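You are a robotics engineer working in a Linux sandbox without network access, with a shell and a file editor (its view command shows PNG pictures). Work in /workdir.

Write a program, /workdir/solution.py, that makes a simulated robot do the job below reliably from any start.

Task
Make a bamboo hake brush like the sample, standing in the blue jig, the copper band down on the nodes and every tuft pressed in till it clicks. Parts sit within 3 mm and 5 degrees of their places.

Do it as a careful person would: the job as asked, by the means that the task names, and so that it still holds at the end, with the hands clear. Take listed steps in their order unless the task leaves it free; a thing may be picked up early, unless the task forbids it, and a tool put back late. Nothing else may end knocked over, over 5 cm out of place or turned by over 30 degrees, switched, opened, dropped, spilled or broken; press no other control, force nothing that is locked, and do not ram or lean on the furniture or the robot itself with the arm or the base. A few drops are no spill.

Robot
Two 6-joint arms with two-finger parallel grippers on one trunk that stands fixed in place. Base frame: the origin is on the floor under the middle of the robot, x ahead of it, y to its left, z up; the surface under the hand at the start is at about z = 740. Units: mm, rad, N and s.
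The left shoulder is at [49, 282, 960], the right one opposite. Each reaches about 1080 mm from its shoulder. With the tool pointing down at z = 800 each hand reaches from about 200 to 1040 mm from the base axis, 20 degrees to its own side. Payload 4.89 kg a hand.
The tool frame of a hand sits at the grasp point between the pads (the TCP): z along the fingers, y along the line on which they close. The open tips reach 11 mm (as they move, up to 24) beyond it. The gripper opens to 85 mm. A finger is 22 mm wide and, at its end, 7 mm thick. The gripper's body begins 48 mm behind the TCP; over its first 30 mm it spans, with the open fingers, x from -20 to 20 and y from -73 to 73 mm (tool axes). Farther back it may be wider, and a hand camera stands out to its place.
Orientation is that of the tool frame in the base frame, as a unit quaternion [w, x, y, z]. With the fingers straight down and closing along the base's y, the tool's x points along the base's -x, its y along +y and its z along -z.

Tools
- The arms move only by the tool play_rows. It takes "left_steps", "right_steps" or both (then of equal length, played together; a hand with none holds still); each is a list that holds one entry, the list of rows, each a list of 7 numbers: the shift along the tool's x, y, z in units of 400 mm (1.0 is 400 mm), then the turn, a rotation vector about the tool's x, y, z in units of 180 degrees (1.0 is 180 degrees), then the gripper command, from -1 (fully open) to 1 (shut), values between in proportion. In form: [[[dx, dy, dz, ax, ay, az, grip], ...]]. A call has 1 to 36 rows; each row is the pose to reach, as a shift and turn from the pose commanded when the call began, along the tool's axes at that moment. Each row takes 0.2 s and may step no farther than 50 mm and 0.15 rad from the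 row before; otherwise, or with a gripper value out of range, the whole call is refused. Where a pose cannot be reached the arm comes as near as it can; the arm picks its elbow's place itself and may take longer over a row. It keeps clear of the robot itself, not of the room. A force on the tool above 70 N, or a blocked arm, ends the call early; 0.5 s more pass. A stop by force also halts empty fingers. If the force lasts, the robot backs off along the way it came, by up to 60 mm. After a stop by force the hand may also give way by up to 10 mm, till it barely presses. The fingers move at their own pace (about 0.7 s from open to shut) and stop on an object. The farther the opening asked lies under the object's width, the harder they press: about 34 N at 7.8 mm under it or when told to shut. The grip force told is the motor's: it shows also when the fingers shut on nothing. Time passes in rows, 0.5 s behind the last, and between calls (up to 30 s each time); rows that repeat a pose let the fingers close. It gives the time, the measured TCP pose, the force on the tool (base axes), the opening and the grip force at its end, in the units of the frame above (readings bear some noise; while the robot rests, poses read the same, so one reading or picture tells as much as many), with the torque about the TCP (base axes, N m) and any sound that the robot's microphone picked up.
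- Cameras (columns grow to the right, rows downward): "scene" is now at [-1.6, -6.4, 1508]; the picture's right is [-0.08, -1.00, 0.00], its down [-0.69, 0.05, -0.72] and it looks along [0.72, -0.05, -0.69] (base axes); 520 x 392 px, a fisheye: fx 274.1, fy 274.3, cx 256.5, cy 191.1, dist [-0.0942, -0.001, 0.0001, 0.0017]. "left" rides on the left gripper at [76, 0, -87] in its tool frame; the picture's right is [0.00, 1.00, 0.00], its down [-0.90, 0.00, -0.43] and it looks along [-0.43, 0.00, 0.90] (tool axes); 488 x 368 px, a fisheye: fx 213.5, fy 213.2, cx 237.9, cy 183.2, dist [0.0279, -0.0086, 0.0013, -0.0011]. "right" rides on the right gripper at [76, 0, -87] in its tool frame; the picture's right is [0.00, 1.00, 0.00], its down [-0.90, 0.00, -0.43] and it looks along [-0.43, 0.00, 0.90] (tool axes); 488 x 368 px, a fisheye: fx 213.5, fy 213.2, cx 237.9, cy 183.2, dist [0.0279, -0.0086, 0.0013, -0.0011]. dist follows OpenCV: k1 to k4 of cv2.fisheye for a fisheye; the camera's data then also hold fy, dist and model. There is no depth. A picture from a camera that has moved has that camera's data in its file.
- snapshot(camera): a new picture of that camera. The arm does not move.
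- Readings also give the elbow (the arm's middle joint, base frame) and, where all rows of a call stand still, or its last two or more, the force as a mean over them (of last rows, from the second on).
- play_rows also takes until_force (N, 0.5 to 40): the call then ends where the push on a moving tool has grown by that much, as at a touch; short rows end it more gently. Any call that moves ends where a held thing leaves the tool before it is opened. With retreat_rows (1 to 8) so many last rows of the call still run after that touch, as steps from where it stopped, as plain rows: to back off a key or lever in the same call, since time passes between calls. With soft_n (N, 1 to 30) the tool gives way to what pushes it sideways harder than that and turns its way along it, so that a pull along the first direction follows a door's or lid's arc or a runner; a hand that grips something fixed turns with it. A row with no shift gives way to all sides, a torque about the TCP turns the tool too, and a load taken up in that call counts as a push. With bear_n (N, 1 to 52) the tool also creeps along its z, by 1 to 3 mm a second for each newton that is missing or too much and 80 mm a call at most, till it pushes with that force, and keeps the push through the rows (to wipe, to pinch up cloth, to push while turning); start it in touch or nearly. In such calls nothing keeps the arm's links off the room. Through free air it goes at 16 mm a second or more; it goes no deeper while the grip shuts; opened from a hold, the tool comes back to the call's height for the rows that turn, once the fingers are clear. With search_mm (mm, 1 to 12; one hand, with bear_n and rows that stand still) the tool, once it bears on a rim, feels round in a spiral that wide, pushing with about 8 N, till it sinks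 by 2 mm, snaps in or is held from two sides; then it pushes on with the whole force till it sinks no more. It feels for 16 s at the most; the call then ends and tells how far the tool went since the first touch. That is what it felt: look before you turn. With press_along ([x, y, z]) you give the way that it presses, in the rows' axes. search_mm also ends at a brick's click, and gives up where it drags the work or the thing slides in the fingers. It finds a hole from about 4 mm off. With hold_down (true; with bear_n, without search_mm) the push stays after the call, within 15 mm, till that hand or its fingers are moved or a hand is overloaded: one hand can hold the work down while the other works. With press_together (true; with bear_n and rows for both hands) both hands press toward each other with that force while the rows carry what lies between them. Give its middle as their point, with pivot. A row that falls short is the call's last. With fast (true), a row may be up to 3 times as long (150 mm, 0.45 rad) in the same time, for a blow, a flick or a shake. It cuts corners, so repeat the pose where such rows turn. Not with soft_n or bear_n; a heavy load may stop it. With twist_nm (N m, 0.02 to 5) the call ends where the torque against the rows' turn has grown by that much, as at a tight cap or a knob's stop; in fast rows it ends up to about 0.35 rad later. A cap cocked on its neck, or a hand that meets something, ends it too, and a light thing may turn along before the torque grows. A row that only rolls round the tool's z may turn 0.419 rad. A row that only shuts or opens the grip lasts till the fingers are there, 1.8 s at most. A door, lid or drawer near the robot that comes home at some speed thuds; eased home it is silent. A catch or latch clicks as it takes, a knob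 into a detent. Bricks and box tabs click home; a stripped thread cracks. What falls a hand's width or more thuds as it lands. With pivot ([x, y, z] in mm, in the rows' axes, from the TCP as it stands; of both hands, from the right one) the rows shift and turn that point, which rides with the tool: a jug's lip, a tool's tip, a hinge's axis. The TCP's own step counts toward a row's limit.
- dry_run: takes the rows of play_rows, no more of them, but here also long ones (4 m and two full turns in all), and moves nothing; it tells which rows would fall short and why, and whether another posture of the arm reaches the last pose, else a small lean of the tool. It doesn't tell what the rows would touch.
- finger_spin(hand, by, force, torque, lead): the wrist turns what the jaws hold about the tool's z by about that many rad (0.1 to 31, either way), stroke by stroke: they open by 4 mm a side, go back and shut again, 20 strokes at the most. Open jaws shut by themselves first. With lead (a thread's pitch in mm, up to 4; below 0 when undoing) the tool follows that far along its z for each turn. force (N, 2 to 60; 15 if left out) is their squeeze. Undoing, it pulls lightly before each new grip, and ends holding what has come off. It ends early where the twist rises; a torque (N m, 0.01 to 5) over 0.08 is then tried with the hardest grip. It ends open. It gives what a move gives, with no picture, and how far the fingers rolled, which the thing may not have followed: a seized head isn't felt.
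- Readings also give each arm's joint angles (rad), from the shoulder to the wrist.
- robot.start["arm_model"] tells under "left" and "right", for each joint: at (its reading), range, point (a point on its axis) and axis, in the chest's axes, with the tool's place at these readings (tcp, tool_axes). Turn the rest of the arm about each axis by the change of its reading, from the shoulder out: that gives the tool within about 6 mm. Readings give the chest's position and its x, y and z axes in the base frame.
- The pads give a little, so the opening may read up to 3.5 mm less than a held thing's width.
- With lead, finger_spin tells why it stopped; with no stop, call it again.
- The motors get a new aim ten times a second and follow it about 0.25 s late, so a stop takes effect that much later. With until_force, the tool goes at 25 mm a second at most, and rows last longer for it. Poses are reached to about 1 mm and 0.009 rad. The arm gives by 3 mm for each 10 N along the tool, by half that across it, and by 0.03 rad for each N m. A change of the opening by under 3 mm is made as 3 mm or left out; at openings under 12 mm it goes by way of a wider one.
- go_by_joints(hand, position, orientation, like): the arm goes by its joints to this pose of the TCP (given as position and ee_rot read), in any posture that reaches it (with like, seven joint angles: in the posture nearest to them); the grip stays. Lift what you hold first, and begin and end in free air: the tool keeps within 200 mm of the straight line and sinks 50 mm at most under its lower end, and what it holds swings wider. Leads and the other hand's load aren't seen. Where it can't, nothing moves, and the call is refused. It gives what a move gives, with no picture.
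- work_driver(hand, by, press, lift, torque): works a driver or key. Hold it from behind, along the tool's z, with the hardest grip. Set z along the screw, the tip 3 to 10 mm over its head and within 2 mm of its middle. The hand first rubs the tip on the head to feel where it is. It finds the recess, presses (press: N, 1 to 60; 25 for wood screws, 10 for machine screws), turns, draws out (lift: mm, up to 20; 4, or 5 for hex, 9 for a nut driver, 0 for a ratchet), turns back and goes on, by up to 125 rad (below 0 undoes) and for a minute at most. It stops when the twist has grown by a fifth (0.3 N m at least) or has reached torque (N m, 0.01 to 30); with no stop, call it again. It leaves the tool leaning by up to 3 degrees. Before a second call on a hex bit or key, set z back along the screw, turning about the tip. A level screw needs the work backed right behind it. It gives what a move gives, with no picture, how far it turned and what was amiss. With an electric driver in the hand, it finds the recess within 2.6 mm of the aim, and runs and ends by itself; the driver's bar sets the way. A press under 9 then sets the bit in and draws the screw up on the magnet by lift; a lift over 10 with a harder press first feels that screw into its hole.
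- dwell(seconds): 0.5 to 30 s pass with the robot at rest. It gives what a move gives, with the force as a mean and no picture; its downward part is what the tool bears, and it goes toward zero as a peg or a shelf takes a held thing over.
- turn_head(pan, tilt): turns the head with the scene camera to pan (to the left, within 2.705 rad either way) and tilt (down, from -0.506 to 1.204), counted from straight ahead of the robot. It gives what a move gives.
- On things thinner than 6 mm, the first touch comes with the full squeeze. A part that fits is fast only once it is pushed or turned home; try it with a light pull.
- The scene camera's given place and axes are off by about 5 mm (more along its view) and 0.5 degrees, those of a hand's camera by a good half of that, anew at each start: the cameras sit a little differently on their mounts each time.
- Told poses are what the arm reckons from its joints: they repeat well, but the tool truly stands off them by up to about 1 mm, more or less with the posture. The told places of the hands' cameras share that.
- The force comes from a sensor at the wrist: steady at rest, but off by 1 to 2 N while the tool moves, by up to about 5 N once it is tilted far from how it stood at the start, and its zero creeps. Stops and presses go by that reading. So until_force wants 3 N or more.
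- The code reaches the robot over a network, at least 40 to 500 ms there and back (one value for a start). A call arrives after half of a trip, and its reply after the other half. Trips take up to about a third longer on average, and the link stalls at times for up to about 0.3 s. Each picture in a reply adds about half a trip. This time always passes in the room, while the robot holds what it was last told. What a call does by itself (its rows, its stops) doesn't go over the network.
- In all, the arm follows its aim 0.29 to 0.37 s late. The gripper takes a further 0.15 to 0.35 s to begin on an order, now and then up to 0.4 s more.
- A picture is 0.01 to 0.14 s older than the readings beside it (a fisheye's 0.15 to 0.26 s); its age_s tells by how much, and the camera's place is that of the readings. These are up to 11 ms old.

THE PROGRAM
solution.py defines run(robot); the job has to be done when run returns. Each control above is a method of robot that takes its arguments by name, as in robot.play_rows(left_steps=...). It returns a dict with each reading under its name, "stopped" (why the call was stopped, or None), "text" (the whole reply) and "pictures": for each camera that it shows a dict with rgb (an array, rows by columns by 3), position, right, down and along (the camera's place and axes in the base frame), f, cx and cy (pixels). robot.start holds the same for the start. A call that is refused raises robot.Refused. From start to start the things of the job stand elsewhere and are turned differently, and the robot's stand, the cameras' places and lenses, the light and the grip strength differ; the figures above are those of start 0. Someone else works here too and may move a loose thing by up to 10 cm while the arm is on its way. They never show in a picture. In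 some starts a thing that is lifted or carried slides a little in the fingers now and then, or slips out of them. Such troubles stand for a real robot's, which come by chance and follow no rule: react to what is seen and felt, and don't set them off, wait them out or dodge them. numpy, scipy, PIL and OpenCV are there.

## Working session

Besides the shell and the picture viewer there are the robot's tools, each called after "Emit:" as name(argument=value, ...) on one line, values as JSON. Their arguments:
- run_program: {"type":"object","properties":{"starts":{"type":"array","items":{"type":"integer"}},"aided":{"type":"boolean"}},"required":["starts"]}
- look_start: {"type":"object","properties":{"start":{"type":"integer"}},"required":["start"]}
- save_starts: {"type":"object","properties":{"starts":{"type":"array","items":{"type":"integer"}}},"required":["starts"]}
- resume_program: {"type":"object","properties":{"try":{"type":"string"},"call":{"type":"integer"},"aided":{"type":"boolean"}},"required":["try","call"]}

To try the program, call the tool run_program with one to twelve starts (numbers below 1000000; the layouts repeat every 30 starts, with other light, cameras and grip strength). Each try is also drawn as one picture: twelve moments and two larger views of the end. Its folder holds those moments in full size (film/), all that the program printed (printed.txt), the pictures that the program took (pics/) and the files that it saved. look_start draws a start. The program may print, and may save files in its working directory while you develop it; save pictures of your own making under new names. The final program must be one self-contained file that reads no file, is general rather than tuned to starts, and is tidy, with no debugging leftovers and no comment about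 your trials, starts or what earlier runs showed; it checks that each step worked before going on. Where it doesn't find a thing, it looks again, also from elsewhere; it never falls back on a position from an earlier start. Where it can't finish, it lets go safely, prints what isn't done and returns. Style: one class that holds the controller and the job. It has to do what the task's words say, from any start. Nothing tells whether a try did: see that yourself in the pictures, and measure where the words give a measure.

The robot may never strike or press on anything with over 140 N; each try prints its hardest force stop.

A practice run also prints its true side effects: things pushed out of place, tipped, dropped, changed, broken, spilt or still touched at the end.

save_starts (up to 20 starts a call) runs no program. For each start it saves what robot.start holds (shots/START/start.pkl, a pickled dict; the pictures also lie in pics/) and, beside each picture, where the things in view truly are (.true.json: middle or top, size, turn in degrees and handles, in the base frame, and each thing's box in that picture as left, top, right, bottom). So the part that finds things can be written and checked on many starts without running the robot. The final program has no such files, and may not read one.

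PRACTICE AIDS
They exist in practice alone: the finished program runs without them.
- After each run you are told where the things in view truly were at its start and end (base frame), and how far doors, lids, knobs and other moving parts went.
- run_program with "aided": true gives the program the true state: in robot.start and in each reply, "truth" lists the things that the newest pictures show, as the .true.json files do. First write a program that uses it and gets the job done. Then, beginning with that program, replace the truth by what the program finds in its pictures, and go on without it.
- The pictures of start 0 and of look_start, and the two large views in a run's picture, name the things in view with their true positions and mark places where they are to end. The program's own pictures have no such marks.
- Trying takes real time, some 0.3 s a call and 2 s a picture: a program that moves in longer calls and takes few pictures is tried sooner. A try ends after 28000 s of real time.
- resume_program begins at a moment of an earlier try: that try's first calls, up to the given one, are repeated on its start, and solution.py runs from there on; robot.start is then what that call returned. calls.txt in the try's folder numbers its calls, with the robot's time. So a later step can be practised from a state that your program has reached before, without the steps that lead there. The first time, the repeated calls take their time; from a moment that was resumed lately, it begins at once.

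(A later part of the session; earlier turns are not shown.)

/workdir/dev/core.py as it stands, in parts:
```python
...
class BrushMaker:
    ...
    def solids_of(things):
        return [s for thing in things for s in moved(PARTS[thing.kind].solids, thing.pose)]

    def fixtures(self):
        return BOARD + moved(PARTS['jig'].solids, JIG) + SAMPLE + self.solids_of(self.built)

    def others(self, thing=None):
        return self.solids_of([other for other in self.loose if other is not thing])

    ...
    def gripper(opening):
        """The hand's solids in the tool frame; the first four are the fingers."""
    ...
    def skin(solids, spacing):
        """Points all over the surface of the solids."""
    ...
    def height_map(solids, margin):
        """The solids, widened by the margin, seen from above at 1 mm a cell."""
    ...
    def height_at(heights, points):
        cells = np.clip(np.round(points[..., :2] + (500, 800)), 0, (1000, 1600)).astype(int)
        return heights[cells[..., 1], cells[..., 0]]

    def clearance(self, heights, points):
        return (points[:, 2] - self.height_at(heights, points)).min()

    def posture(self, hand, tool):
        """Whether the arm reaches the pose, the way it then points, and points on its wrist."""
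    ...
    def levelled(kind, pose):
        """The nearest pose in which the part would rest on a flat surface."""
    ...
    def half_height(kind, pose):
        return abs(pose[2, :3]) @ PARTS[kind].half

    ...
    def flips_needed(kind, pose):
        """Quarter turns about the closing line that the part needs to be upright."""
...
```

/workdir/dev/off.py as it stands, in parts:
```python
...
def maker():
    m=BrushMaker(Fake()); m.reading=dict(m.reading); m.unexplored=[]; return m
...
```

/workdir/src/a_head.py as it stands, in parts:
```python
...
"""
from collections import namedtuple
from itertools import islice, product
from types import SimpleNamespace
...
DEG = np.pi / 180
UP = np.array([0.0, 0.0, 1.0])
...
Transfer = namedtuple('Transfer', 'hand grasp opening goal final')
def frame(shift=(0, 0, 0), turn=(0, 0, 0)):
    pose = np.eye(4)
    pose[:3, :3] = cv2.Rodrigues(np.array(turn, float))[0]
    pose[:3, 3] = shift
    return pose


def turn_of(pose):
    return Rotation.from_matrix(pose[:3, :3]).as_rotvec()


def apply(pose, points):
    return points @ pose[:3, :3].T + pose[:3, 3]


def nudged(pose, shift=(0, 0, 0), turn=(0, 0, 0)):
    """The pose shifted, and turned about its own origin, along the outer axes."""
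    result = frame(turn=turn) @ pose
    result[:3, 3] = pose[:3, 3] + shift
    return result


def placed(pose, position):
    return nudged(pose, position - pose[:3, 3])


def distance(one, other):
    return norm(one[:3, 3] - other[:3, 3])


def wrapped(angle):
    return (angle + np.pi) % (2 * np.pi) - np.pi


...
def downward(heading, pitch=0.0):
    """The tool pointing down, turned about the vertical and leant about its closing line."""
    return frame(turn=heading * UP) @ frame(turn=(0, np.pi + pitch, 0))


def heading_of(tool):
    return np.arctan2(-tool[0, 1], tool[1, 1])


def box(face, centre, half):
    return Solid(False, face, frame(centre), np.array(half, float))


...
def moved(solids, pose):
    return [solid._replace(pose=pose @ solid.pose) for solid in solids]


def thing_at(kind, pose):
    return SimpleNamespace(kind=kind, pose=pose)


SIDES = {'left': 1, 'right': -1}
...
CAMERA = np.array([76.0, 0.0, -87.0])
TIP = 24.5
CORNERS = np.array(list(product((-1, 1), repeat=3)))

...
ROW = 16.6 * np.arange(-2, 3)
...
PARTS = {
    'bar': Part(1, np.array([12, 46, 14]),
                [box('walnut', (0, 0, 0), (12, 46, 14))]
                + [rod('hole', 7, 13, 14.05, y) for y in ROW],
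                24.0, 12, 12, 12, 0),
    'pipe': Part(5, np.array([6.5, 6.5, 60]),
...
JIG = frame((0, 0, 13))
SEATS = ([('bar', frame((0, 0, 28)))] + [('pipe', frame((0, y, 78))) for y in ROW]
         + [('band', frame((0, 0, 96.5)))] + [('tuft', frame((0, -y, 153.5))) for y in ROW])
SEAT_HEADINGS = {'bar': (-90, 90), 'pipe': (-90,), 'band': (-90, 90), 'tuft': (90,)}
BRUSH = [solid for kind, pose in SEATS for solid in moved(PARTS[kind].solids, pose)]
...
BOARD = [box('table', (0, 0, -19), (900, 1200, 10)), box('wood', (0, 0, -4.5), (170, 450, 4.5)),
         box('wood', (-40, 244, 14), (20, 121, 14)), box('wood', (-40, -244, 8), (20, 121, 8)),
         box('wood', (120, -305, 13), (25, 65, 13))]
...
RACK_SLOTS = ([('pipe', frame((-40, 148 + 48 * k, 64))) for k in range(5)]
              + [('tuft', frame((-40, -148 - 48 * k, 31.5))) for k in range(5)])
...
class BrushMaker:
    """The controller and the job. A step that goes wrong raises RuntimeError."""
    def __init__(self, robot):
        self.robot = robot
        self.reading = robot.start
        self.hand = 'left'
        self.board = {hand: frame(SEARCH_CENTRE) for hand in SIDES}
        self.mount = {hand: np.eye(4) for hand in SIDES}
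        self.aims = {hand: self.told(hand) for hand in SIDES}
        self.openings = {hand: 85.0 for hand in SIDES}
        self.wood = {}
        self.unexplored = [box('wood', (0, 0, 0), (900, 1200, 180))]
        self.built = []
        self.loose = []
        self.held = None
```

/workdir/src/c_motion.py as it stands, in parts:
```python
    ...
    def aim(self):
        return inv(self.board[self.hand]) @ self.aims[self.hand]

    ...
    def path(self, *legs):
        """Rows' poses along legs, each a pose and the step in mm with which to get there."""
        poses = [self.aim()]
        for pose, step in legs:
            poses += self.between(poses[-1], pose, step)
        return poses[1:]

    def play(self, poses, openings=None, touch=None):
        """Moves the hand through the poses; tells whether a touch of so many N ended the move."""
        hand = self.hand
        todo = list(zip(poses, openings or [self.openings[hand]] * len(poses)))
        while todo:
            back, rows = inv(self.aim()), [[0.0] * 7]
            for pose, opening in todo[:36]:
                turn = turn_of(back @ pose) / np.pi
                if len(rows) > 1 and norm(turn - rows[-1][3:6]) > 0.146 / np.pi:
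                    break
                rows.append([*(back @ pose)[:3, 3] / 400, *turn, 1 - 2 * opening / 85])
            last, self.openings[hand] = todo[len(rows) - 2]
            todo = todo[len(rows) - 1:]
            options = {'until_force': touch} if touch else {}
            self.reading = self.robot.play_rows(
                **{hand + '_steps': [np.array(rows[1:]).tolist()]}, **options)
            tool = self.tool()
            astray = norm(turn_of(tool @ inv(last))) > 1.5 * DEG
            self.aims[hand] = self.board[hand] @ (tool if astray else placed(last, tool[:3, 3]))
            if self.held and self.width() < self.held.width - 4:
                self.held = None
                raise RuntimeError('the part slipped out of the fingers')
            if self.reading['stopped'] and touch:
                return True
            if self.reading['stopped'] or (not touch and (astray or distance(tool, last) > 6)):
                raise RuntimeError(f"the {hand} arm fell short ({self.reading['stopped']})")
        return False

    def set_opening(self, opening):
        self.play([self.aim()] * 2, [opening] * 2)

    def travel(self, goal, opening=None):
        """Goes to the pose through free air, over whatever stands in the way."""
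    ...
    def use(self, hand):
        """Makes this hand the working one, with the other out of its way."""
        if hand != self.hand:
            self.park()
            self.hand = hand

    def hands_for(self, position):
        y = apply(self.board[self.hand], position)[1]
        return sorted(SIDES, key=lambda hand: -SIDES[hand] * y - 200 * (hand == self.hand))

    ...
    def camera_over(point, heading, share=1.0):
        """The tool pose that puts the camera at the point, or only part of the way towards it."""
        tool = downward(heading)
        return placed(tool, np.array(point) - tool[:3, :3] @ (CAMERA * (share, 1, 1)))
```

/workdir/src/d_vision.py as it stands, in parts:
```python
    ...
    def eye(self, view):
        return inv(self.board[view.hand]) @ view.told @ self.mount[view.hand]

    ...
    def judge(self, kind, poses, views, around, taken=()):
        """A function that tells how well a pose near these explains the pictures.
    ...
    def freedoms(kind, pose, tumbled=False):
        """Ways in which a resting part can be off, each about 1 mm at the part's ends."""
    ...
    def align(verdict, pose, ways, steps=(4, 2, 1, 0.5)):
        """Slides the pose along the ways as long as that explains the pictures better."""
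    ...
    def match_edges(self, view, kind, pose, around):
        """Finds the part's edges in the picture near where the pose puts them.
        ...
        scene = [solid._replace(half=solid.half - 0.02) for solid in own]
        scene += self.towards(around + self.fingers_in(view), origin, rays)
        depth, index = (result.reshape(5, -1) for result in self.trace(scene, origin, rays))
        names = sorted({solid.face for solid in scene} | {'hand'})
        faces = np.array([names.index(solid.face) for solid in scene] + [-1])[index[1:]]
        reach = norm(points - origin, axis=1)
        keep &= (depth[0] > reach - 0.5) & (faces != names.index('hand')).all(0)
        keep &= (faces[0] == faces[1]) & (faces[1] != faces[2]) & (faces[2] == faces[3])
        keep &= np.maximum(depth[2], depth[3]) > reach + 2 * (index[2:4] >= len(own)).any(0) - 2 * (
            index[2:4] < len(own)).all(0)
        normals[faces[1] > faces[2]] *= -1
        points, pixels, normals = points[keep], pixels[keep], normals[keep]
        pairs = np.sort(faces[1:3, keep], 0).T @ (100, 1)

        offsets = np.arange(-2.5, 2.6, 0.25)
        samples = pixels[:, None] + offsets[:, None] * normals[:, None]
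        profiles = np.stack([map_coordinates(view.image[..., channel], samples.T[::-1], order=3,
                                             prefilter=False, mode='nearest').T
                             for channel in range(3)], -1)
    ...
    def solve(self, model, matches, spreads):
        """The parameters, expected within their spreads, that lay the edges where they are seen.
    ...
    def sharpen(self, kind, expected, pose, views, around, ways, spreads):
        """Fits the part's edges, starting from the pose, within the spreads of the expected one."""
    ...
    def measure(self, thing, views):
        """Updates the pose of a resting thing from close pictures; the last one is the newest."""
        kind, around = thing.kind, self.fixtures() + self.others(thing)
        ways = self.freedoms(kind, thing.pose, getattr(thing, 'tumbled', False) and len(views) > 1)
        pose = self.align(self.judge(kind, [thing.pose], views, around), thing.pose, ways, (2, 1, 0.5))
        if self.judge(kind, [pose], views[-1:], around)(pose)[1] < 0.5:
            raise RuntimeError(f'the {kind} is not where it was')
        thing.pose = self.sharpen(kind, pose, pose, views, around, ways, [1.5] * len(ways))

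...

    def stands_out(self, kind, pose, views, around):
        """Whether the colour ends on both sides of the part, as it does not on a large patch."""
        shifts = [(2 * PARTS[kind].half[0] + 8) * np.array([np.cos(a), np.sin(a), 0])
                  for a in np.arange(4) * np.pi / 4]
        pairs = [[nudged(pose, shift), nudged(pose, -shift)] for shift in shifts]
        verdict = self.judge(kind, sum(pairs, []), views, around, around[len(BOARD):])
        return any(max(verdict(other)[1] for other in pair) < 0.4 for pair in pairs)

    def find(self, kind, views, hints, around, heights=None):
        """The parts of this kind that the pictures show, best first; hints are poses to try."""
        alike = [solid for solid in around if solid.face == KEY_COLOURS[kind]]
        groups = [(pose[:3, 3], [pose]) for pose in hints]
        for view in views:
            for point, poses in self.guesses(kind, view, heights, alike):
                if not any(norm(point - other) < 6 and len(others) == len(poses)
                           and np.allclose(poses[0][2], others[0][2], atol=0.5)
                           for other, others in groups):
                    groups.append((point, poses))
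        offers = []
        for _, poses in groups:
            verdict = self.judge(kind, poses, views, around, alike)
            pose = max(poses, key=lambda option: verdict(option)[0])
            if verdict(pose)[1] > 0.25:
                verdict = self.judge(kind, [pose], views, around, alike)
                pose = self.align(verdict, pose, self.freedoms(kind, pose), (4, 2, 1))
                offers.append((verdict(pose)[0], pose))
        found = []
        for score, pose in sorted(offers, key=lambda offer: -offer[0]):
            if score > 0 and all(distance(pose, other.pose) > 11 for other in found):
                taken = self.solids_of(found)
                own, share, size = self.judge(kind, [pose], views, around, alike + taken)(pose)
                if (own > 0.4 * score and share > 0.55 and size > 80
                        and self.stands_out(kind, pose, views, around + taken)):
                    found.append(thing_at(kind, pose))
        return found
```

View /workdir/v/a.png

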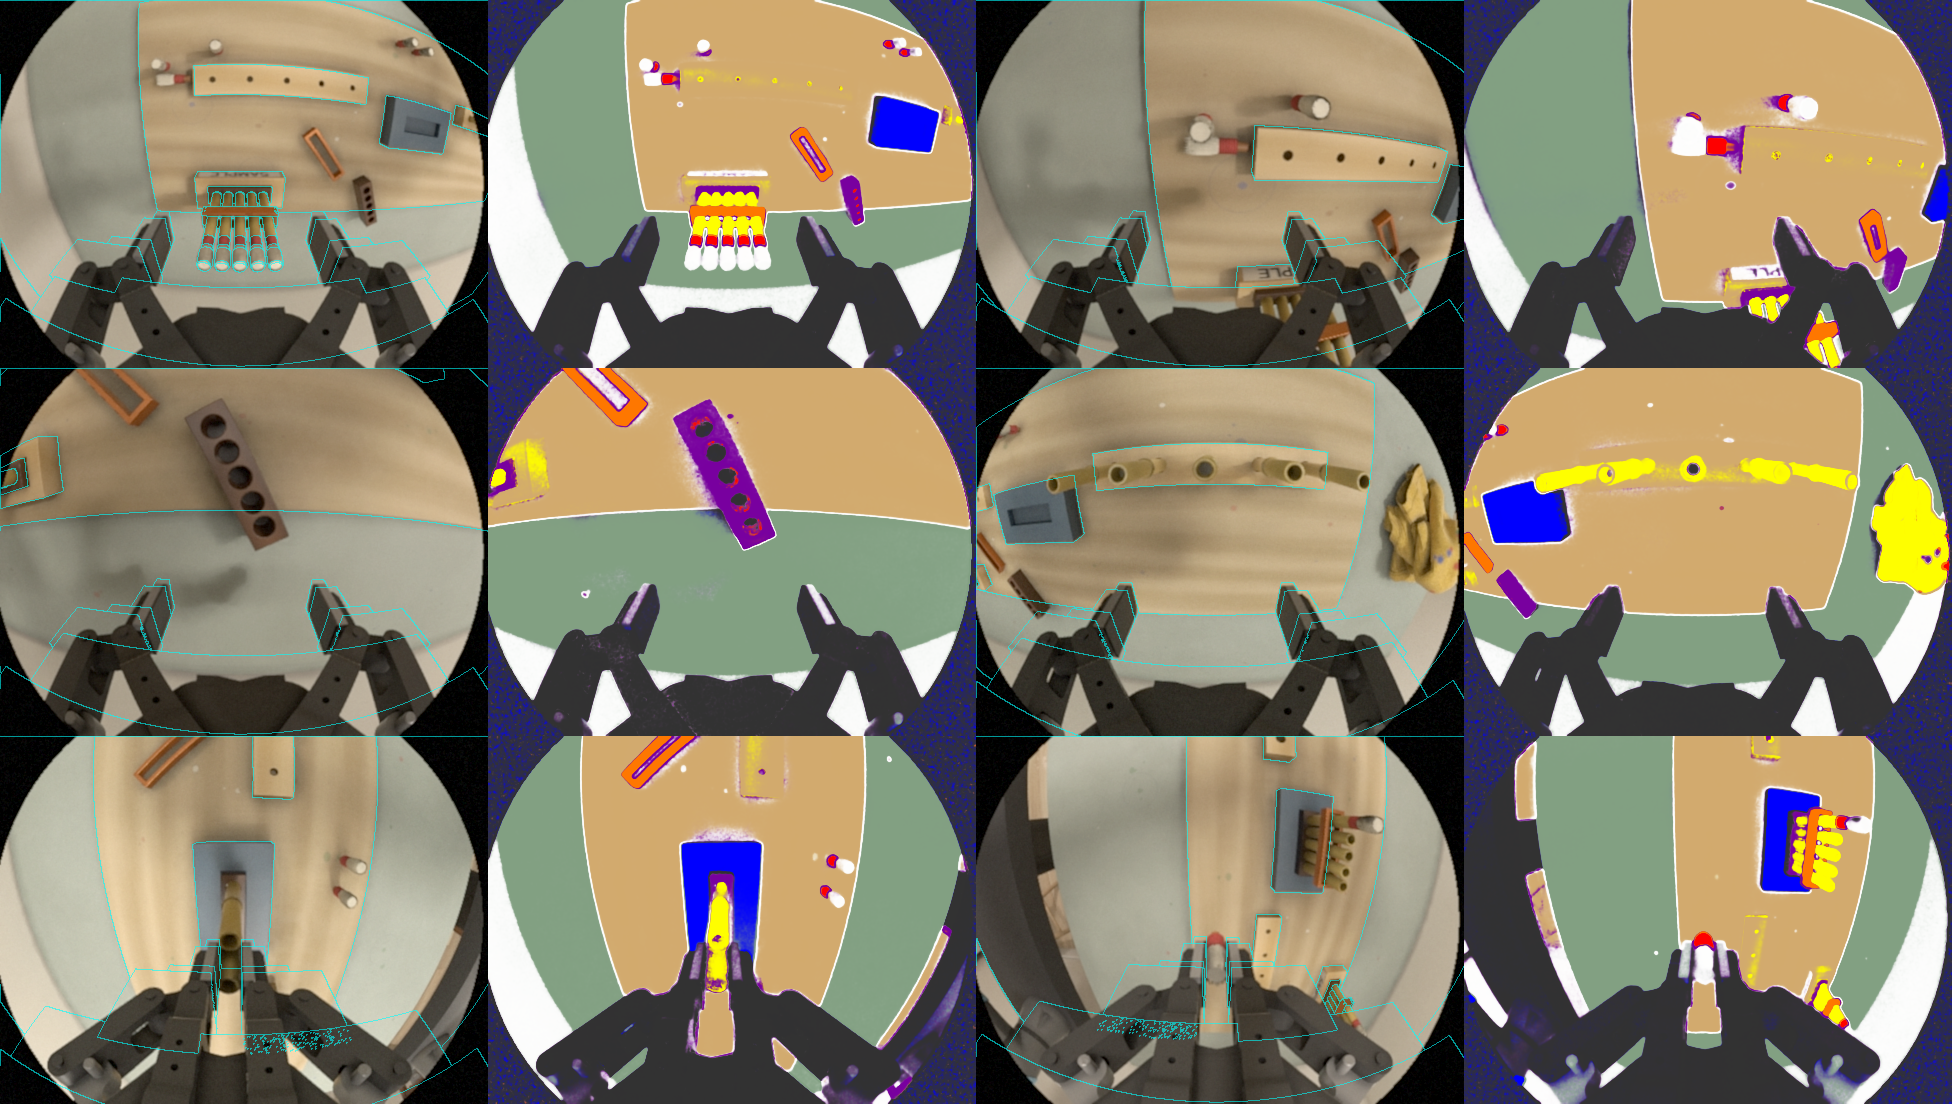

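```bash
cd /workdir/src && python3 - <<'E'
p='d_vision.py'; s=open(p).read()
s=s.replace('''        keep &= np.maximum(depth[2], depth[3]) > reach + 2 * (index[2:4] >= len(own)).any(0) - 2 * (
            index[2:4] < len(own)).all(0)
''','''        keep &= ~((index[2:4] >= len(own)) & (depth[2:4] < reach + 3)).any(0)
''')
s=s.replace("def stands_out(self, kind, pose, views, around):","def stands_out(self, kind, pose, views, around, taken):")
s=s.replace("views, around, around[len(BOARD):])","views, around, taken)")
s=s.replace("self.stands_out(kind, pose, views, around + taken)","self.stands_out(kind, pose, views, around, taken)")
s=s.replace("taken = self.solids_of(found)\n","taken = alike + self.solids_of(found)\n").replace("around, alike + taken)(pose)","around, taken)(pose)")
s=s.replace("ways = self.freedoms(kind, thing.pose, getattr(thing, 'tumbled', False) and len(views) > 1)","ways = self.freedoms(kind, thing.pose)")
open(p,'w').write(s)
p='c_motion.py'; s=open(p).read()
s=s.replace('''            tool = self.tool()
            astray''','''            self.clicks += len(re.findall(r'heard:.*(?:snap|click)', self.reading['text']))
            tool = self.tool()
            astray''')
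open(p,'w').write(s)
p='a_head.py'; s=open(p).read()
s=s.replace("from collections import","import re\nfrom collections import").replace("        self.held = None\n","        self.held = None\n        self.clicks = 0\n")
open(p,'w').write(s)
E
cat > e_plan.py <<'E'
    # ---- Planning ----

    def ground(self, solids):
        """Height maps of the solids: for the fingers at each fit, for the body, and for room."""
        tall = [solid for solid in solids if solid.pose[2, 3] > 60]
        return SimpleNamespace(fingers=[self.height_map(solids, margin) for _, margin in FITS],
                               body=self.height_map(solids, 6),
                               room=np.maximum(self.height_map(solids, 28), self.height_map(tall, 85)))

    def has_room(self, hand, tool, opening, fit, ground):
        reaches, _, wrist = self.posture(hand, tool)
        if opening not in self.skins:
            solids = self.gripper(opening)
            self.skins[opening] = self.skin(solids[:4], 3), self.skin(solids[4:], 9)
        fingers, body = self.skins[opening]
        return (reaches and self.clearance(ground.fingers[fit], apply(tool, fingers)) > 1
                and self.clearance(ground.body, np.vstack([apply(tool, body), wrist])) > 5)

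    def grasps(self, thing, ground, pitches, plain=False):
        """Ways to take the part, easiest first: hand, tool in the part's frame, pitch, opening."""
        kind, part = thing.kind, PARTS[thing.kind]
        level = self.levelled(kind, thing.pose)
        top, middle = self.half_height(kind, level), level[:3, 3]
        standing = top > 20
        if standing and part.solids[0].round:
            lines = [(heading * DEG, part.width) for heading in range(-180, 180, 15)]
        else:
            lines = [(np.arctan2(-sign * level[0, i], sign * level[1, i]), 2 * part.half[i])
                     for i in range(3) for sign in (1, -1)
                     if part.half[i] < 20 and abs(level[2, i]) < 0.5]
        depths = [min(part.depth, 2 * top - 1.5)]
        offsets = (0, 14, -14, 28, -28)
        if standing:
            depths, offsets = [part.depth, max(part.depth - 6, 12)], (0, 5, -5)
        elif kind == 'tuft':
            middle, offsets = apply(level, 10 * UP), (0, 5, -5, 12, -12, 18, -18)

        usual = SEAT_HEADINGS[kind][0] * DEG if standing else heading_of(self.aim())
        hands = self.hands_for(middle)

        def effort(option):
            hand, (heading, _), pitch, offset, depth, fit = option
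            return (8 * hands.index(hand) + abs(wrapped(heading - usual)) / 2 + pitches.index(pitch)
                    + abs(offset) / 4 + (depths[0] - depth) / 2 + 2.5 * fit)

        options = product(hands, lines, pitches, (0,) if plain else offsets, depths, range(len(FITS)))
        for hand, (heading, width), pitch, offset, depth, fit in sorted(options, key=effort):
            tool = downward(heading, pitch * DEG)
            pad = (0, 0, TIP - 10) if standing else (-7 * np.sign(round(tool[2, 0], 3)), 0, TIP - 3)
            position = middle + offset * downward(heading)[:3, 0] - tool[:3, :3] @ pad
            position[2] = level[2, 3] + top - depth - TIP * tool[2, 2] + 11 * abs(tool[2, 0])
            grasp = inv(level) @ placed(tool, position)
            opening = width + 2 * FITS[fit][0]
            if self.has_room(hand, thing.pose @ grasp, opening, fit, ground):
                yield hand, grasp, pitch, opening

    def set_downs(self, thing, hand, grasp, pitch, opening, ground):
        """Transfers that leave the part in an open place on the board, nearest first."""
        spots = np.array(list(product(range(-140, 141, 20), range(-420, 421, 35), [0])), float)
        spots = spots[self.height_at(ground.room, spots) == 0]
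        ranges = norm((spots - thing.pose[:3, 3])[:, :2], axis=1)
        start = heading_of(thing.pose @ grasp)
        headings = sorted(np.arange(-180, 180, 45) * DEG, key=lambda h: abs(wrapped(h - start)))
        outline = CORNERS * PARTS[thing.kind].half
        for spot, heading in product(spots[np.argsort(ranges + 500 * (ranges < 30))[:40]], headings):
            goal = downward(heading, pitch * DEG) @ inv(grasp)
            goal = placed(goal, spot + self.half_height(thing.kind, goal) * UP)
            if ((self.height_at(ground.room, apply(goal, outline)) <= 0).all()
                    and self.has_room(hand, goal @ grasp, opening, 0, ground)):
                yield Transfer(hand, grasp, opening, goal, False)

    def direct(self, thing, seat, ground):
        """A transfer straight into the seat, if there is one."""
        if self.flips_needed(thing.kind, thing.pose):
            return None
        for hand, grasp, _, opening in self.grasps(thing, ground, (0,), plain=True):
            start = heading_of(thing.pose @ grasp)
            for heading in sorted(SEAT_HEADINGS[thing.kind], key=lambda h: abs(h * DEG - start)):
                goal = placed(downward(heading * DEG) @ inv(grasp), seat[:3, 3])
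                if self.posture(hand, goal @ grasp)[0]:
                    return Transfer(hand, grasp, opening, goal, True)
        return None

    def flips(self, thing, ground):
        """Transfers that bring the part a quarter turn nearer to upright."""
        needed = self.flips_needed(thing.kind, thing.pose)
        grasps = self.grasps(thing, ground, (-45, -60, 45, 30, -30, 60)) if needed else ()
        for hand, grasp, pitch, opening in islice(grasps, 30):
            after = pitch - 90 * np.sign(pitch)
            if self.flips_needed(thing.kind, downward(0, after * DEG) @ inv(grasp)) < needed:
                yield from islice(self.set_downs(thing, hand, grasp, after, opening, ground), 6)

    def shifts(self, thing, ground):
        """Transfers that only move the part to an open place."""
        for way in islice(self.grasps(thing, ground, (0, 20, -20, 35, -35, 50, -50)), 6):
            yield from islice(self.set_downs(thing, *way, ground), 24)

    def route(self, thing, seat, ground, first=True):
        """The first transfer on a way that ends with the part in its seat, or None."""
        transfer = self.direct(thing, seat, ground)
        if transfer:
            return transfer
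        for transfer in chain(islice(self.flips(thing, ground), 12),
                              self.shifts(thing, ground) if first else ()):
            if self.route(thing_at(thing.kind, transfer.goal), seat, ground, False):
                return transfer
        return None

    def choose(self, things, seat, extra=()):
        """One of the things and its next transfer; failing that, a neighbour to move away."""
        grounds = [self.ground(self.fixtures() + self.others(thing) + list(extra)) for thing in things]
        direct = [(thing, self.direct(thing, seat, ground)) for thing, ground in zip(things, grounds)]
        direct = [(thing, transfer) for thing, transfer in direct if transfer]
        if direct:
            return min(direct, key=lambda pair: distance(pair[0].pose, seat) - 100 * pair[1].opening)
        for thing, ground in zip(things, grounds):
            transfer = self.route(thing, seat, ground)
            if transfer:
                return thing, transfer
        for thing in things:
            for other in sorted(self.loose, key=lambda other: distance(other.pose, thing.pose)):
                if other is not thing and distance(other.pose, thing.pose) < 110:
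                    ground = self.ground(self.fixtures() + self.others(other) + list(extra))
                    for transfer in self.shifts(other, ground):
                        if distance(transfer.goal, thing.pose) > 70:
                            return other, transfer
        raise RuntimeError(f'no room to take a {things[0].kind}')

E
cat > f_job.py <<'E'
    # ---- Getting to know the bench ----

    def shift_board(self, jig):
        """Moves the working hand's idea of the board to a jig seen at this pose."""
        yaw = wrapped(2 * np.arctan2(jig[1, 0], jig[0, 0])) / 2
        self.board[self.hand] = self.board[self.hand] @ frame(jig[:3, 3] - JIG[:3, 3], yaw * UP)

    def find_jig(self):
        for x, y in ((-40, 60), (-40, -120), (-40, 260), (-220, 60), (80, 60), (-220, 300)):
            self.travel(self.camera_over((x, y * SIDES[self.hand], 320), 0), 85)
            jigs = self.find('jig', [self.look()], [], [])
            if jigs:
                self.shift_board(jigs[0].pose)
                self.board = dict.fromkeys(SIDES, self.board[self.hand])
                return
        raise RuntimeError('the jig is nowhere to be seen')

    def calibrate(self):
        """Learns from the jig how the hand's camera sits and where this arm reckons the board."""
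        hand, side = self.hand, SIDES[self.hand]
        views = []
        for heading, height in ((90, 290), (90, 172), (0, 172), (-90, 172)):
            self.travel(self.camera_over((0, 0, height), side * heading * DEG), 85)
            views.append(self.look())

        over = placed(self.aim(), (26, 0, 26 + TIP + 9))
        self.travel(over, 0)
        if not self.play(self.path((nudged(over, -20 * UP), 1.6)), touch=4):
            raise RuntimeError('the jig was not felt where it was seen')
        self.shift_board(nudged(JIG, (self.tool()[2, 3] - 26 - SHUT_TIP) * UP))

        def model(view, values):
            return (self.eye(view) @ frame(values[:3], values[3:6] / 100),
                    nudged(JIG, (*values[6:8], 0), values[8] / 100 * UP))

        ways = np.diag([1, 1, 1, 0, 0, 0.01])[[0, 1, 2, 5]]
        poses = [self.align(self.judge('jig', [JIG], [view], BOARD), JIG, ways) for view in views]
        for _ in range(3):
            matches = [(view, self.match_edges(view, 'jig', pose, BOARD))
                       for view, pose in zip(views, poses)]
            if min(len(match[0]) for _, match in matches) < 80:
                raise RuntimeError("the jig's edges are not clear to see")
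            values = self.solve(model, matches, [4, 4, 4, 0.7, 0.7, 0.7, 9, 9, 3])
            self.mount[hand] = self.mount[hand] @ frame(values[:3], values[3:6] / 100)
            self.shift_board(model(views[0], values)[1])
            poses = [JIG] * len(views)
        return views

    def look_from(self, x, y):
        """A wide picture from over this place, if a hand can get there."""
        for hand, heading in product(self.hands_for(np.array([x, y, 0])), (0, 90, -90)):
            tool = self.camera_over((x, y, 300), heading * DEG)
            if self.posture(hand, tool)[0]:
                self.use(hand)
                self.travel(tool, 85)
                return [self.look()]
        return []

    def take_stock(self, views, hints=()):
        """Renews the list of loose parts from the pictures; tells whether none is missing."""
        heights = self.height_map(BOARD + moved(PARTS['jig'].solids, JIG), 0)
        complete = True
        for kind in ('band', 'bar', 'tuft', 'pipe'):
            wanted = PARTS[kind].count - sum(thing.kind == kind for thing in self.built)
            former = [thing for thing in self.loose if thing.kind == kind]
            self.loose = [thing for thing in self.loose if thing.kind != kind]
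            if wanted:
                poses = [thing.pose for thing in former]
                poses += [pose for name, pose in RACK_SLOTS + list(hints) if name == kind]
                found = self.find(kind, views, poses, self.fixtures() + self.others(), heights)
                found += [thing for thing in former
                          if all(distance(thing.pose, other.pose) > 15 for other in found)
                          and all(norm((self.eye(view) - thing.pose)[:2, 3]) > 150 for view in views)]
                self.loose += found[:wanted]
                complete &= len(found) >= wanted
        return complete

    def search(self, near, hints=(), views=()):
        """Looks from more and more places round this one until every loose part is found."""
        views = list(views)
        places = sorted(product((-170, -70, 50), range(-440, 441, 110)),
                        key=lambda place: np.hypot(place[0] + 30 - near[0], place[1] - near[1]))
        for place in places[:2] + places[2::2]:
            views += self.look_from(*place)
            if len(views) > 1 and self.take_stock(views[-5:], hints):
                return
        raise RuntimeError('a part is nowhere to be seen')

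    def survey(self):
        self.find_jig()
        self.unexplored = [box('wood', (0, 0, 0), (900, 1200, 57)),
                           box('wood', (-40, 244, 0), (10, 106, 125))]
        views = []
        for hand, side in SIDES.items():
            self.use(hand)
            views += self.calibrate()[:1]
            views += self.look_from(-60, 110 * side) + self.look_from(-60, 330 * side)
        if not self.take_stock(views):
            self.search((0, 0), views=views)
        self.unexplored = []

    # ---- Handling a part ----

    def look_down_on(self, thing, heading):
        """A close picture from straight above the thing, or from as near to that as is possible."""
        x, y, z = thing.pose[:3, 3]
        top = z + self.half_height(thing.kind, thing.pose)
        for share in (1, 0.6, 0.3, 0):
            tool = self.camera_over((x, y, top + 130), heading, share)
            if self.posture(self.hand, tool)[0]:
                break
        heights = self.height_map(self.fixtures() + self.others(), 9)
        gap = self.clearance(heights, apply(tool, self.skin(self.gripper(45), 12))) - 11
        self.travel(nudged(tool, max(-gap, 0) * UP), 45)
        return self.look()

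    def pick(self, thing, transfer):
        kind, part, grasp = thing.kind, PARTS[thing.kind], transfer.grasp
        self.use(transfer.hand)
        planned = thing.pose
        views = [self.look_down_on(thing, heading_of(planned @ grasp))]
        self.measure(thing, views)
        self.travel(nudged(thing.pose @ grasp, (part.depth + 14) * UP), transfer.opening)
        views.append(self.look())
        self.measure(thing, views)
        if distance(thing.pose, planned) > 5:
            return False

        tool = thing.pose @ grasp
        over = placed(tool, (*tool[:2, 3], self.aim()[2, 3] - 6))
        if self.play(self.path((over, 5), (tool, 5), (tool, 5)), touch=5):
            raise RuntimeError(f'the fingers met something on their way to the {kind}')
        miss = apply(inv(self.tool()), tool[:3, 3]) * (1, 0, 1)
        self.set_opening(0)
        width = transfer.opening - 2 * FITS[0][0], transfer.opening - 2 * FITS[-1][0]
        if not width[0] - 4 < self.width() < width[1] + 2:
            self.set_opening(transfer.opening)
            raise RuntimeError(f'the fingers did not close on the {kind}')
        self.loose = [other for other in self.loose if other is not thing]
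        self.held = SimpleNamespace(kind=kind, pose=frame(miss) @ inv(grasp), width=self.width(),
                                    opening=transfer.opening)
        return True

    def check_held(self, view):
        """Measures how the part sits in the fingers, and gives its pose."""
        kind, tool = self.held.kind, self.tool()
        expected = tool @ self.held.pose
        x, y, z = tool[:3, :3].T
        swing = y / PARTS[kind].half.max()
        arm = expected[:3, 3] - apply(tool, (TIP - 10) * UP)
        ways = np.array([[*x, 0, 0, 0], [*z, 0, 0, 0], [*np.cross(swing, arm), *swing], [*y, 0, 0, 0]])
        around = self.fixtures() + self.others()
        rough = self.align(self.judge(kind, [expected], [view], around), expected, ways[:3], (2, 1, 0.5))
        pose = self.sharpen(kind, expected, rough, [view], around, ways, (3, 3, 3, 0.7))
        corners = CORNERS * PARTS[kind].half
        if norm(apply(pose, corners) - apply(expected, corners), axis=1).max() < 2.5:
            pose = self.sharpen(kind, expected, expected, [view], around, ways, (0.3, 0.3, 0.2, 0.3))
        self.held.pose = inv(tool) @ pose
        return pose

    def hover(self, goal, offset):
        """Holds the part, turned like the goal, at an offset from it; gives a picture and its pose."""
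        for _ in range(3):
            self.travel(nudged(goal, offset) @ inv(self.held.pose))
            view = self.look()
            pose = self.check_held(view)
            if norm(turn_of(pose @ inv(goal))) < 1.2 * DEG:
                break
        return view, pose

    def let_go(self):
        """Eases off whatever the part presses on, opens the fingers and gives the part."""
        held, self.held = self.held, None
        thing = thing_at(held.kind, self.tool() @ held.pose)
        eased = nudged(self.aim(), np.clip(self.force()[2] - 2, 0, 20) / 2 * UP)
        self.play([eased] * 2)
        self.set_opening(held.opening)
        return thing

    def set_down(self, goal):
        _, pose = self.hover(goal, 14 * UP)
        down = nudged(self.aim(), goal[:3, 3] - pose[:3, 3])
        self.play(self.path((nudged(down, 3 * UP), 5), (nudged(down, -6 * UP), 1)), touch=3)
        thing = self.let_go()
        thing.pose = placed(goal, (*thing.pose[:2, 3], goal[2, 3]))
        self.loose.append(thing)

    def target(self, kind, seat, view):
        """Where the seat truly is, going by the parts that are already in place."""
        position = seat[:3, 3].copy()
        pipes = [thing for thing in self.built if thing.kind == 'pipe']
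        if kind == 'pipe':
            holes = apply(self.built[0].pose, np.outer(ROW, (0, 1, 0)))
            position[:2] = min(holes, key=lambda hole: abs(hole[1] - position[1]))[:2]
        elif kind == 'band':
            position[:2] = np.mean([pipe.pose[:2, 3] for pipe in pipes], 0)
        elif kind == 'tuft':
            pipe = min(pipes, key=lambda thing: distance(thing.pose, seat))
            self.remeasure(pipe, view)
            position[:2] = apply(pipe.pose, 60 * UP)[:2]
        return position

    def remeasure(self, thing, view):
        """Updates where a part stands in the brush; a pipe may lean about its foot."""
        self.built = [other for other in self.built if other is not thing] + [thing]
        around = self.fixtures()[:-len(PARTS[thing.kind].solids)]
        self.built.sort(key=lambda other: other.order)
        if self.held:
            around += moved(PARTS[self.held.kind].solids, self.tool() @ self.held.pose)
        ways = self.freedoms(thing.kind, thing.pose)
        if thing.kind == 'pipe':
            ways = np.array([[0.5, 0, 0, 0, 1 / 120, 0], [0, 0.5, 0, -1 / 120, 0, 0]])
        verdict = self.judge(thing.kind, [thing.pose], [view], around)
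        pose = self.align(verdict, thing.pose, ways, (1, 0.5))
        thing.pose = self.sharpen(thing.kind, thing.pose, pose, [view], around, ways, [1.2] * len(ways))
        return verdict(thing.pose)[1]

    def insert(self, home):
        """Lowers the part to the tool pose at which it is home, feeling round if it is stopped."""
        entry = PARTS[self.held.kind].entry
        calm = self.force()
        probes = iter(PROBES)
        shift = np.zeros(3)
        for _ in range(len(PROBES)):
            end = nudged(home, shift)
            over = nudged(end, (entry + 2.5) * UP)
            lift = placed(over, (*self.aim()[:2, 3], max(over[2, 3], self.aim()[2, 3])))
            way = self.path((lift, 5), (over, 5), (over, 5), (nudged(end, (entry - 3) * UP), 1.6),
                            (nudged(end, 4 * UP), 5), (nudged(end, -6 * UP), 1.6))
            self.play(way, touch=4)
            if 3.5 < self.tool()[2, 3] - home[2, 3] < entry - 1:
                self.play(self.path((nudged(end, -4 * UP), 2)), touch=7)
            if self.tool()[2, 3] - home[2, 3] < 3.5:
                return
            push = (self.force() - calm) * (1, 1, 0)
            if norm(push) > 1.3:
                shift = shift + 0.8 * push / norm(push)
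            else:
                shift = home[:3, :2] @ next(probes) * (1, 1, 0)
        raise RuntimeError(f'the {self.held.kind} does not go in')

    def press(self, clicks):
        """Pushes the tuft until it clicks."""
        for force in (17, 24, 30):
            if self.clicks == clicks:
                self.play(self.path((nudged(self.aim(), -18 * UP), 1.6)), touch=force - max(self.force()[2], 0))
        if self.clicks == clicks:
            raise RuntimeError('the tuft does not click')

    def seat(self, goal):
        kind, part = self.held.kind, PARTS[self.held.kind]
        beside = (goal @ inv(self.held.pose))[:3, 0] * part.aside
        view, pose = self.hover(goal, (part.entry + part.hover) * UP + beside)
        foot = pose[:3, 3] - part.half[2] * pose[:3, 2] * np.sign(pose[2, 2])
        clicks = self.clicks
        self.insert(nudged(self.aim(), self.target(kind, goal, view) - part.half[2] * UP - foot))
        if kind == 'tuft':
            self.press(clicks)
        thing = self.let_go()
        thing.pose = placed(goal, (*thing.pose[:2, 3], goal[2, 3]))
        thing.order = len(self.built)
        self.built.append(thing)

    # ---- The job ----

    def put_aside(self):
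        """Sets what the hand holds down in an open place."""
        thing = thing_at(self.held.kind, self.tool() @ self.held.pose)
        level = self.levelled(thing.kind, thing.pose)
        tool = level @ inv(self.held.pose)
        pitch = np.arctan2(tool[2, 0], -tool[2, 2]) / DEG
        ground = self.ground(self.fixtures() + self.others())
        for transfer in self.set_downs(thing, self.hand, inv(self.held.pose), pitch, self.held.opening, ground):
            return self.set_down(transfer.goal)
        raise RuntimeError(f'no open place for the {thing.kind}')

    def persist(self, step, hints=()):
        """Repeats the step until it says that it is done, taking stock anew after any trouble."""
        lost = None
        for _ in range(16):
            try:
                if self.held:
                    self.put_aside()
                elif lost is not None:
                    self.search(lost, hints)
                lost = None
                if step():
                    return
            except RuntimeError as trouble:
                print(f'Trouble: {trouble}.')
                lost = self.tool()[:2, 3]
        raise RuntimeError('too much has gone wrong')

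    def carry(self, things, seat, extra=()):
        """Makes one transfer; tells whether that has filled the seat."""
        thing, transfer = self.choose(things, seat, extra)
        if not self.pick(thing, transfer):
            return False
        if transfer.final:
            self.seat(transfer.goal)
        else:
            self.set_down(transfer.goal)
        return transfer.final

    def ready_tufts(self):
        """Stands up or moves a tuft that could not be taken once the brush is in the way."""
        seat = SEATS[-1][1]
        ground = self.ground(self.fixtures() + BRUSH)
        awkward = [thing for thing in self.loose
                   if thing.kind == 'tuft' and not self.direct(thing, seat, ground)]
        if awkward:
            self.carry(awkward, seat, BRUSH)
        return not awkward

    def fill(self, kind, seat):
        things = [thing for thing in self.loose if thing.kind == kind]
        if not things:
            raise RuntimeError(f'no {kind} is known')
        return self.carry(things, seat)

    def inspect(self, things):
        """Looks down on parts that were just put in, and notes how they stand."""
        view = self.look_down_on(things[len(things) // 2], heading_of(self.aim()))
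        for thing in things:
            if self.remeasure(thing, view) < 0.45:
                raise RuntimeError(f'a {thing.kind} is not in its place')

    def make_brush(self):
        self.survey()
        self.persist(self.ready_tufts)
        for number, (kind, seat) in enumerate(SEATS):
            self.persist(lambda: self.fill(kind, seat), [(kind, seat)])
            if number in (0, 5):
                self.inspect([thing for thing in self.built if thing.kind == kind])

    def withdraw(self):
        """Lets go of anything still held and takes both hands out of the way."""
        for step in (lambda: self.held and self.put_aside(), self.park):
            try:
                step()
            except RuntimeError as trouble:
                print(f'Trouble: {trouble}.')

    def run(self):
        try:
            self.make_brush()
            print('The brush is made.')
        except (RuntimeError, self.robot.Refused) as trouble:
            missing = ', '.join(kind for kind, _ in SEATS[len(self.built):])
            print(f'Not finished: {trouble}. Still to be put in: {missing or "nothing"}.')
        self.withdraw()


def run(robot):
    BrushMaker(robot).run()
E
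python3 - <<'E'
p='a_head.py'; s=open(p).read()
s=s.replace("from itertools import islice, product","from itertools import chain, islice, product")
s=s.replace("TIP = 24.5\n","""TIP, SHUT_TIP = 24.5, 24.2
# How wide a gap the open fingers leave on each side of a part, and how clear they keep of others.
FITS = ((8, 4), (5, 2.5), (3.5, 1))
# Offsets along and across the fingers' pads at which to try again when a part does not go in.
PROBES = ((1.4, 0), (-1.4, 0), (0, 1.3), (0, -1.3), (2.8, 0), (-2.8, 0), (1.5, 1.5), (-1.5, -1.5),
          (1.5, -1.5), (-1.5, 1.5), (4.2, 0), (-4.2, 0))
""").replace("        self.wood = {}\n","        self.wood = {}\n        self.skins = {}\n")
open(p,'w').write(s)
E
cd ..; cat > dev/wrap.py <<'E'


# ======== practice-only logging wrapper ========
import pickle, time, traceback
np.set_printoptions(suppress=True, precision=2, linewidth=220)
NAMES = {'bar': 'butt bar', 'pipe': 'bamboo pipe', 'band': 'copper band', 'tuft': 'hair tuft'}
def _d(p): return '%s z%s y%.1f' % (np.round(p[:3, 3], 2), np.round(p[:3, 2], 3), np.rad2deg(np.arctan2(p[1, 1], p[0, 1])))
class Proxy:
    def __init__(s, r, m): s.r, s.m, s.start, s.Refused, s.n = r, m, r.start, r.Refused, 0
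    def play_rows(s, **k):
        s.n += 1; r = s.r.play_rows(**k); s.m.truth = r.get('truth'); h = s.m.hand
        s.m.calls.append((s.n, h, {q: v for q, v in r.items() if q not in ('pictures',)}, k))
        extra = [l for l in r['text'].split('\n') if l.startswith('heard')]
        if extra: s.m.say('   ', extra)
        return r
    def snapshot(s, **k):
        s.n += 1; r = s.r.snapshot(**k); s.m.truth = r.get('truth'); return r
class Dev(BrushMaker):
    def __init__(s, robot):
        s.truth = None; s.calls = []; s.views = []; s.events = []; s.t0 = time.time(); s.tag = ''
        BrushMaker.__init__(s, Proxy(robot, s))
    def say(s, *a): print('%6.1f #%d' % (s.reading['time'], s.robot.n), *a, flush=True)
    def true(s, kind, pose):
        c = [t for t in (s.truth or []) if NAMES.get(kind, 'jig') in t['name']]
        if not c: return ''
        p = (s.board[s.hand] @ pose)[:3, 3]; t = min(c, key=lambda t: norm(t['centre'] - p))
        return ' | est-true %s yaw %s tilt %s' % (np.round(p - t['centre'], 1), t.get('yaw'), t.get('tilt'))
    def look(s):
        v = BrushMaker.look(s); v.id = len(s.views); h = s.hand
        s.views.append(dict(id=v.id, call=s.robot.n, hand=h, shot=v.lens, reading={q: w for q, w in s.reading.items() if q not in ('pictures', 'arm_model')}, truth=s.truth,
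                            held=s.held and dict(vars(s.held)), loose=[(t.kind, t.pose) for t in s.loose], built=[(t.kind, t.pose) for t in s.built], by=traceback.extract_stack()[-2].name, board=s.board[h], mount=s.mount[h]))
        return v
    def calibrate(s):
        r = BrushMaker.calibrate(s); h = s.hand
        s.say('calibrated', h, 'mount', s.mount[h][:3, 3], turn_of(s.mount[h]) / DEG, 'board', s.board[h][:3, 3], turn_of(s.board[h])[2] / DEG, s.true('jig', JIG)); return r
    def take_stock(s, views, hints=()):
        t = time.process_time(); r = BrushMaker.take_stock(s, views, hints); s.say('stock', r, 'views', [v.id for v in views], 'cpu %.1f' % (time.process_time() - t))
        for q in s.loose: print('        ', q.kind, _d(q.pose), s.true(q.kind, q.pose))
        return r
    def choose(s, *a):
        t = time.process_time(); th, tr = BrushMaker.choose(s, *a); g = th.pose @ tr.grasp; e = tr.goal @ tr.grasp
        s.say('CHOOSE', th.kind, _d(th.pose), tr.hand, 'head %.0f pitch %.0f open %.1f' % (heading_of(g) / DEG, np.arcsin(g[2, 0]) / DEG, tr.opening), 'final' if tr.final else 'to %s head %.0f pitch %.0f' % (_d(tr.goal), heading_of(e) / DEG, np.arcsin(e[2, 0]) / DEG), 'cpu %.1f' % (time.process_time() - t)); return th, tr
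    def measure(s, th, views):
        p = th.pose
        try: BrushMaker.measure(s, th, views)
        finally: s.events.append(('measure', th.kind, p, th.pose, [v.id for v in views])); s.say('  measure', [v.id for v in views], 'moved', th.pose[:3, 3] - p[:3, 3], _d(th.pose), s.true(th.kind, th.pose))
    def pick(s, th, tr):
        r = BrushMaker.pick(s, th, tr); s.say('  picked', r, 'w', s.width(), s.reading[s.hand + '_grip_force'], s.true(th.kind, s.tool() @ s.held.pose) if r else ''); return r
    def check_held(s, v):
        p = s.held.pose; r = BrushMaker.check_held(s, v); q = s.held.pose; s.events.append(('held', s.held.kind, p, q, v.id))
        s.say('  held', v.id, 'shift', q[:3, 3] - p[:3, 3], 'turn', turn_of(q @ inv(p)) / DEG, 'w', s.width(), s.true(s.held.kind, r)); return r
    def remeasure(s, th, v):
        p = th.pose; r = BrushMaker.remeasure(s, th, v); s.events.append(('remeasure', th.kind, p, th.pose, v.id)); e = PARTS[th.kind].half[2] * UP
        s.say('  remeasure', v.id, th.kind, 'share %.2f' % r, 'top', apply(th.pose, e), 'moved', apply(th.pose, e) - apply(p, e), s.true(th.kind, th.pose)); return r
    def insert(s, home):
        s.home = home
        try: return BrushMaker.insert(s, home)
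        finally: s.home = None
    def play(s, poses, openings=None, touch=None):
        r = BrushMaker.play(s, poses, openings, touch); home = getattr(s, 'home', None)
        if touch and s.held: s.say('    touch', touch, r, 'tool', s.tool()[:3, 3] - (home[:3, 3] if home is not None else 0), 'F', s.force(), s.true(s.held.kind, s.tool() @ s.held.pose))
        return r
    def let_go(s):
        r = BrushMaker.let_go(s); s.say('  let go', _d(r.pose), s.true(r.kind, r.pose), 'real %.0f' % (time.time() - s.t0)); return r
def run(robot):
    m = Dev(robot)
    try: m.run()
    except Exception: traceback.print_exc(file=__import__('sys').stdout)
    m.say('end, real %.0f' % (time.time() - m.t0))
    pickle.dump(dict(views=m.views, events=m.events, calls=m.calls, board=m.board, mount=m.mount), open('log.pkl', 'wb'))
E
cat > mk.sh <<'E'
#!/bin/sh
cd /workdir
if [ "$1" = final ]; then cat src/*.py > solution.py; else cat src/*.py dev/wrap.py > solution.py; fi
python3 -m py_compile solution.py && wc -l solution.py
E
chmod +x mk.sh; ./mk.sh
cat > dev/t4.py <<'E'
from off import *
from col import things
for s in range(30):
    m=maker(); T=things(s); B=[t for t in T if 'sample' in t['name']][0]['centre']; J=np.array([B[0]-120,B[1]+305,749.])
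    m.board={h:frame(J) for h in SIDES}; m.hand='right'; m.aims['right']=m.board['right']@m.camera_over((-60,-330,300),0)
    for t in T:
        k={'walnut butt bar':'bar','bamboo pipe':'pipe','copper band':'band','goat hair tuft':'tuft'}.get(t['name'])
        if not k: continue
        p=np.array(t['centre'])-J
        if k in('bar','band'): R=frame(turn=(t['yaw']-90)*DEG*UP)
        elif t.get('tilt',0)>45: R=frame(turn=t['yaw']*DEG*UP)@frame(turn=(np.pi/2,0,0)); p[2]=6.8
        else: R=np.eye(4); p[2]+=.5*(k=='tuft')
        if k=='band': p[2]=7.5
        m.loose.append(thing_at(k,placed(R,p)))
    out=[]; t0=time.time()
    def carry(things,seat,extra=()):
        th,tr=m.choose(things,seat,extra); g=th.pose@tr.grasp; e=tr.goal@tr.grasp; m.hand=tr.hand; m.aims[tr.hand]=m.board[tr.hand]@e
        out.append('%s%s%.0f/%.0f/%.0f'%(th.kind[:3],tr.hand[0].upper(),heading_of(g)/DEG,np.arcsin(g[2,0])/DEG,tr.opening)+('' if tr.final else '>(%.0f,%.0f,%.0f)%.0f/%.0f'%(*tr.goal[:3,3],heading_of(e)/DEG,np.arcsin(e[2,0])/DEG)))
        th.pose=tr.goal
        if tr.final: m.loose=[x for x in m.loose if x is not th]; m.built.append(th)
        return tr.final
    m.carry=carry
    try:
        for i in range(9):
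            if m.ready_tufts(): break
        for k,seat in SEATS:
            for i in range(6):
                if m.fill(k,seat): break
    except RuntimeError as e: out.append('FAIL '+str(e))
    print(s,'%.1fs'%(time.time()-t0),' '.join(o for o in out if o!='pipL-90/0/29'))
E
python3 dev/t4.py
```

```text
1308 solution.py
0 1.3s tufR90/-0/30>(-120,-420,24)90/-0 tufR80/-45/30>(-20,-420,24)90/45 barR27/-0/40 pipL-90/-0/29 pipL-90/-0/29 pipL-90/-0/29 pipL-90/-0/29 pipL-90/-0/29 banR41/-0/39 tufR90/-0/30 tufR90/-0/30 tufR90/-0/30 tufR90/-0/30 tufR90/-0/30
1 0.9s barR10/-0/40 pipL-90/-0/29 pipL-90/-0/29 pipL-90/-0/29 pipL-90/-0/29 pipL-90/-0/29 banL-54/-0/39 tufR90/-0/30 tufR15/-0/30 tufR90/-0/30 tufR120/-0/30 tufR90/-0/30
2 1.3s pipL-90/-0/29>(-140,210,60)-90/-0 pipL-90/-0/29>(-100,105,60)-90/-0 barL-97/-0/40 pipL-90/-0/29 pipL-90/-0/29 pipL-90/-0/29 pipL-90/-0/29 pipL-90/-0/29 banR-106/-0/39 tufR90/-0/30 tufR90/-0/30 tufR90/-0/30 tufR90/-0/30 tufR90/-0/30
3 0.9s barR88/-0/40 pipL-90/-0/29 pipL-90/-0/29 pipL-90/-0/29 pipL-90/-0/29 pipL-90/-0/29 banR24/-0/39 tufR90/-0/30 tufR90/-0/30 tufR90/-0/30 tufR90/-0/30 tufR90/-0/30
4 1.0s barL62/20/40>(80,175,14)90/20 barL90/-0/40 pipL-90/-0/29 pipL-90/-0/29 pipL-90/-0/29 pipL-90/-0/29 pipL-90/-0/29 banL-134/-0/39 tufR90/-0/30 tufR90/-0/30 tufR90/-0/30 tufR90/-0/30 tufR90/-0/30
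5 0.9s barL13/-0/40 pipL-90/-0/29 pipL-90/-0/29 pipL-90/-0/29 pipL-90/-0/29 pipL-90/-0/29 banR-61/-0/39 tufR90/-0/30 tufR90/-0/30 tufR90/-0/30 tufR90/-0/30 tufR90/-0/30
6 1.6s tufR75/20/30>(-100,-385,7)135/20 tufR-45/30/30>(-100,-420,25)-45/-60 barR34/-0/40 pipL-90/-0/29 pipL-90/-0/29 pipL-90/-0/29 pipL-90/-0/29 pipL-90/-0/29 banR32/-0/39 tufR75/-0/30 tufR90/-0/30 tufR90/-0/30 tufR90/-0/30 tufR90/-0/30
7 1.0s tufR-4/-45/30>(-120,-315,24)-45/45 barL-61/-0/40 pipL-90/-0/29 pipL-90/-0/29 pipL-90/-0/29 pipL-90/-0/29 pipL-90/-0/29 banR20/-0/39 tufR90/-0/30 tufR90/-0/30 tufR90/-0/30 tufR90/-0/30 tufR90/-0/30
8 1.4s tufR-86/35/30>(-100,-140,7)-90/35 tufR-90/-30/30>(-100,-175,25)-135/60 barR161/-0/40 pipL-90/-0/29 pipL-90/-0/29 pipL-90/-0/29 pipL-90/-0/29 pipL-90/-0/29 banR-118/-0/39 tufR90/-0/30 tufR90/-0/30 tufR90/-0/30 tufR90/-0/30 tufR90/-0/30
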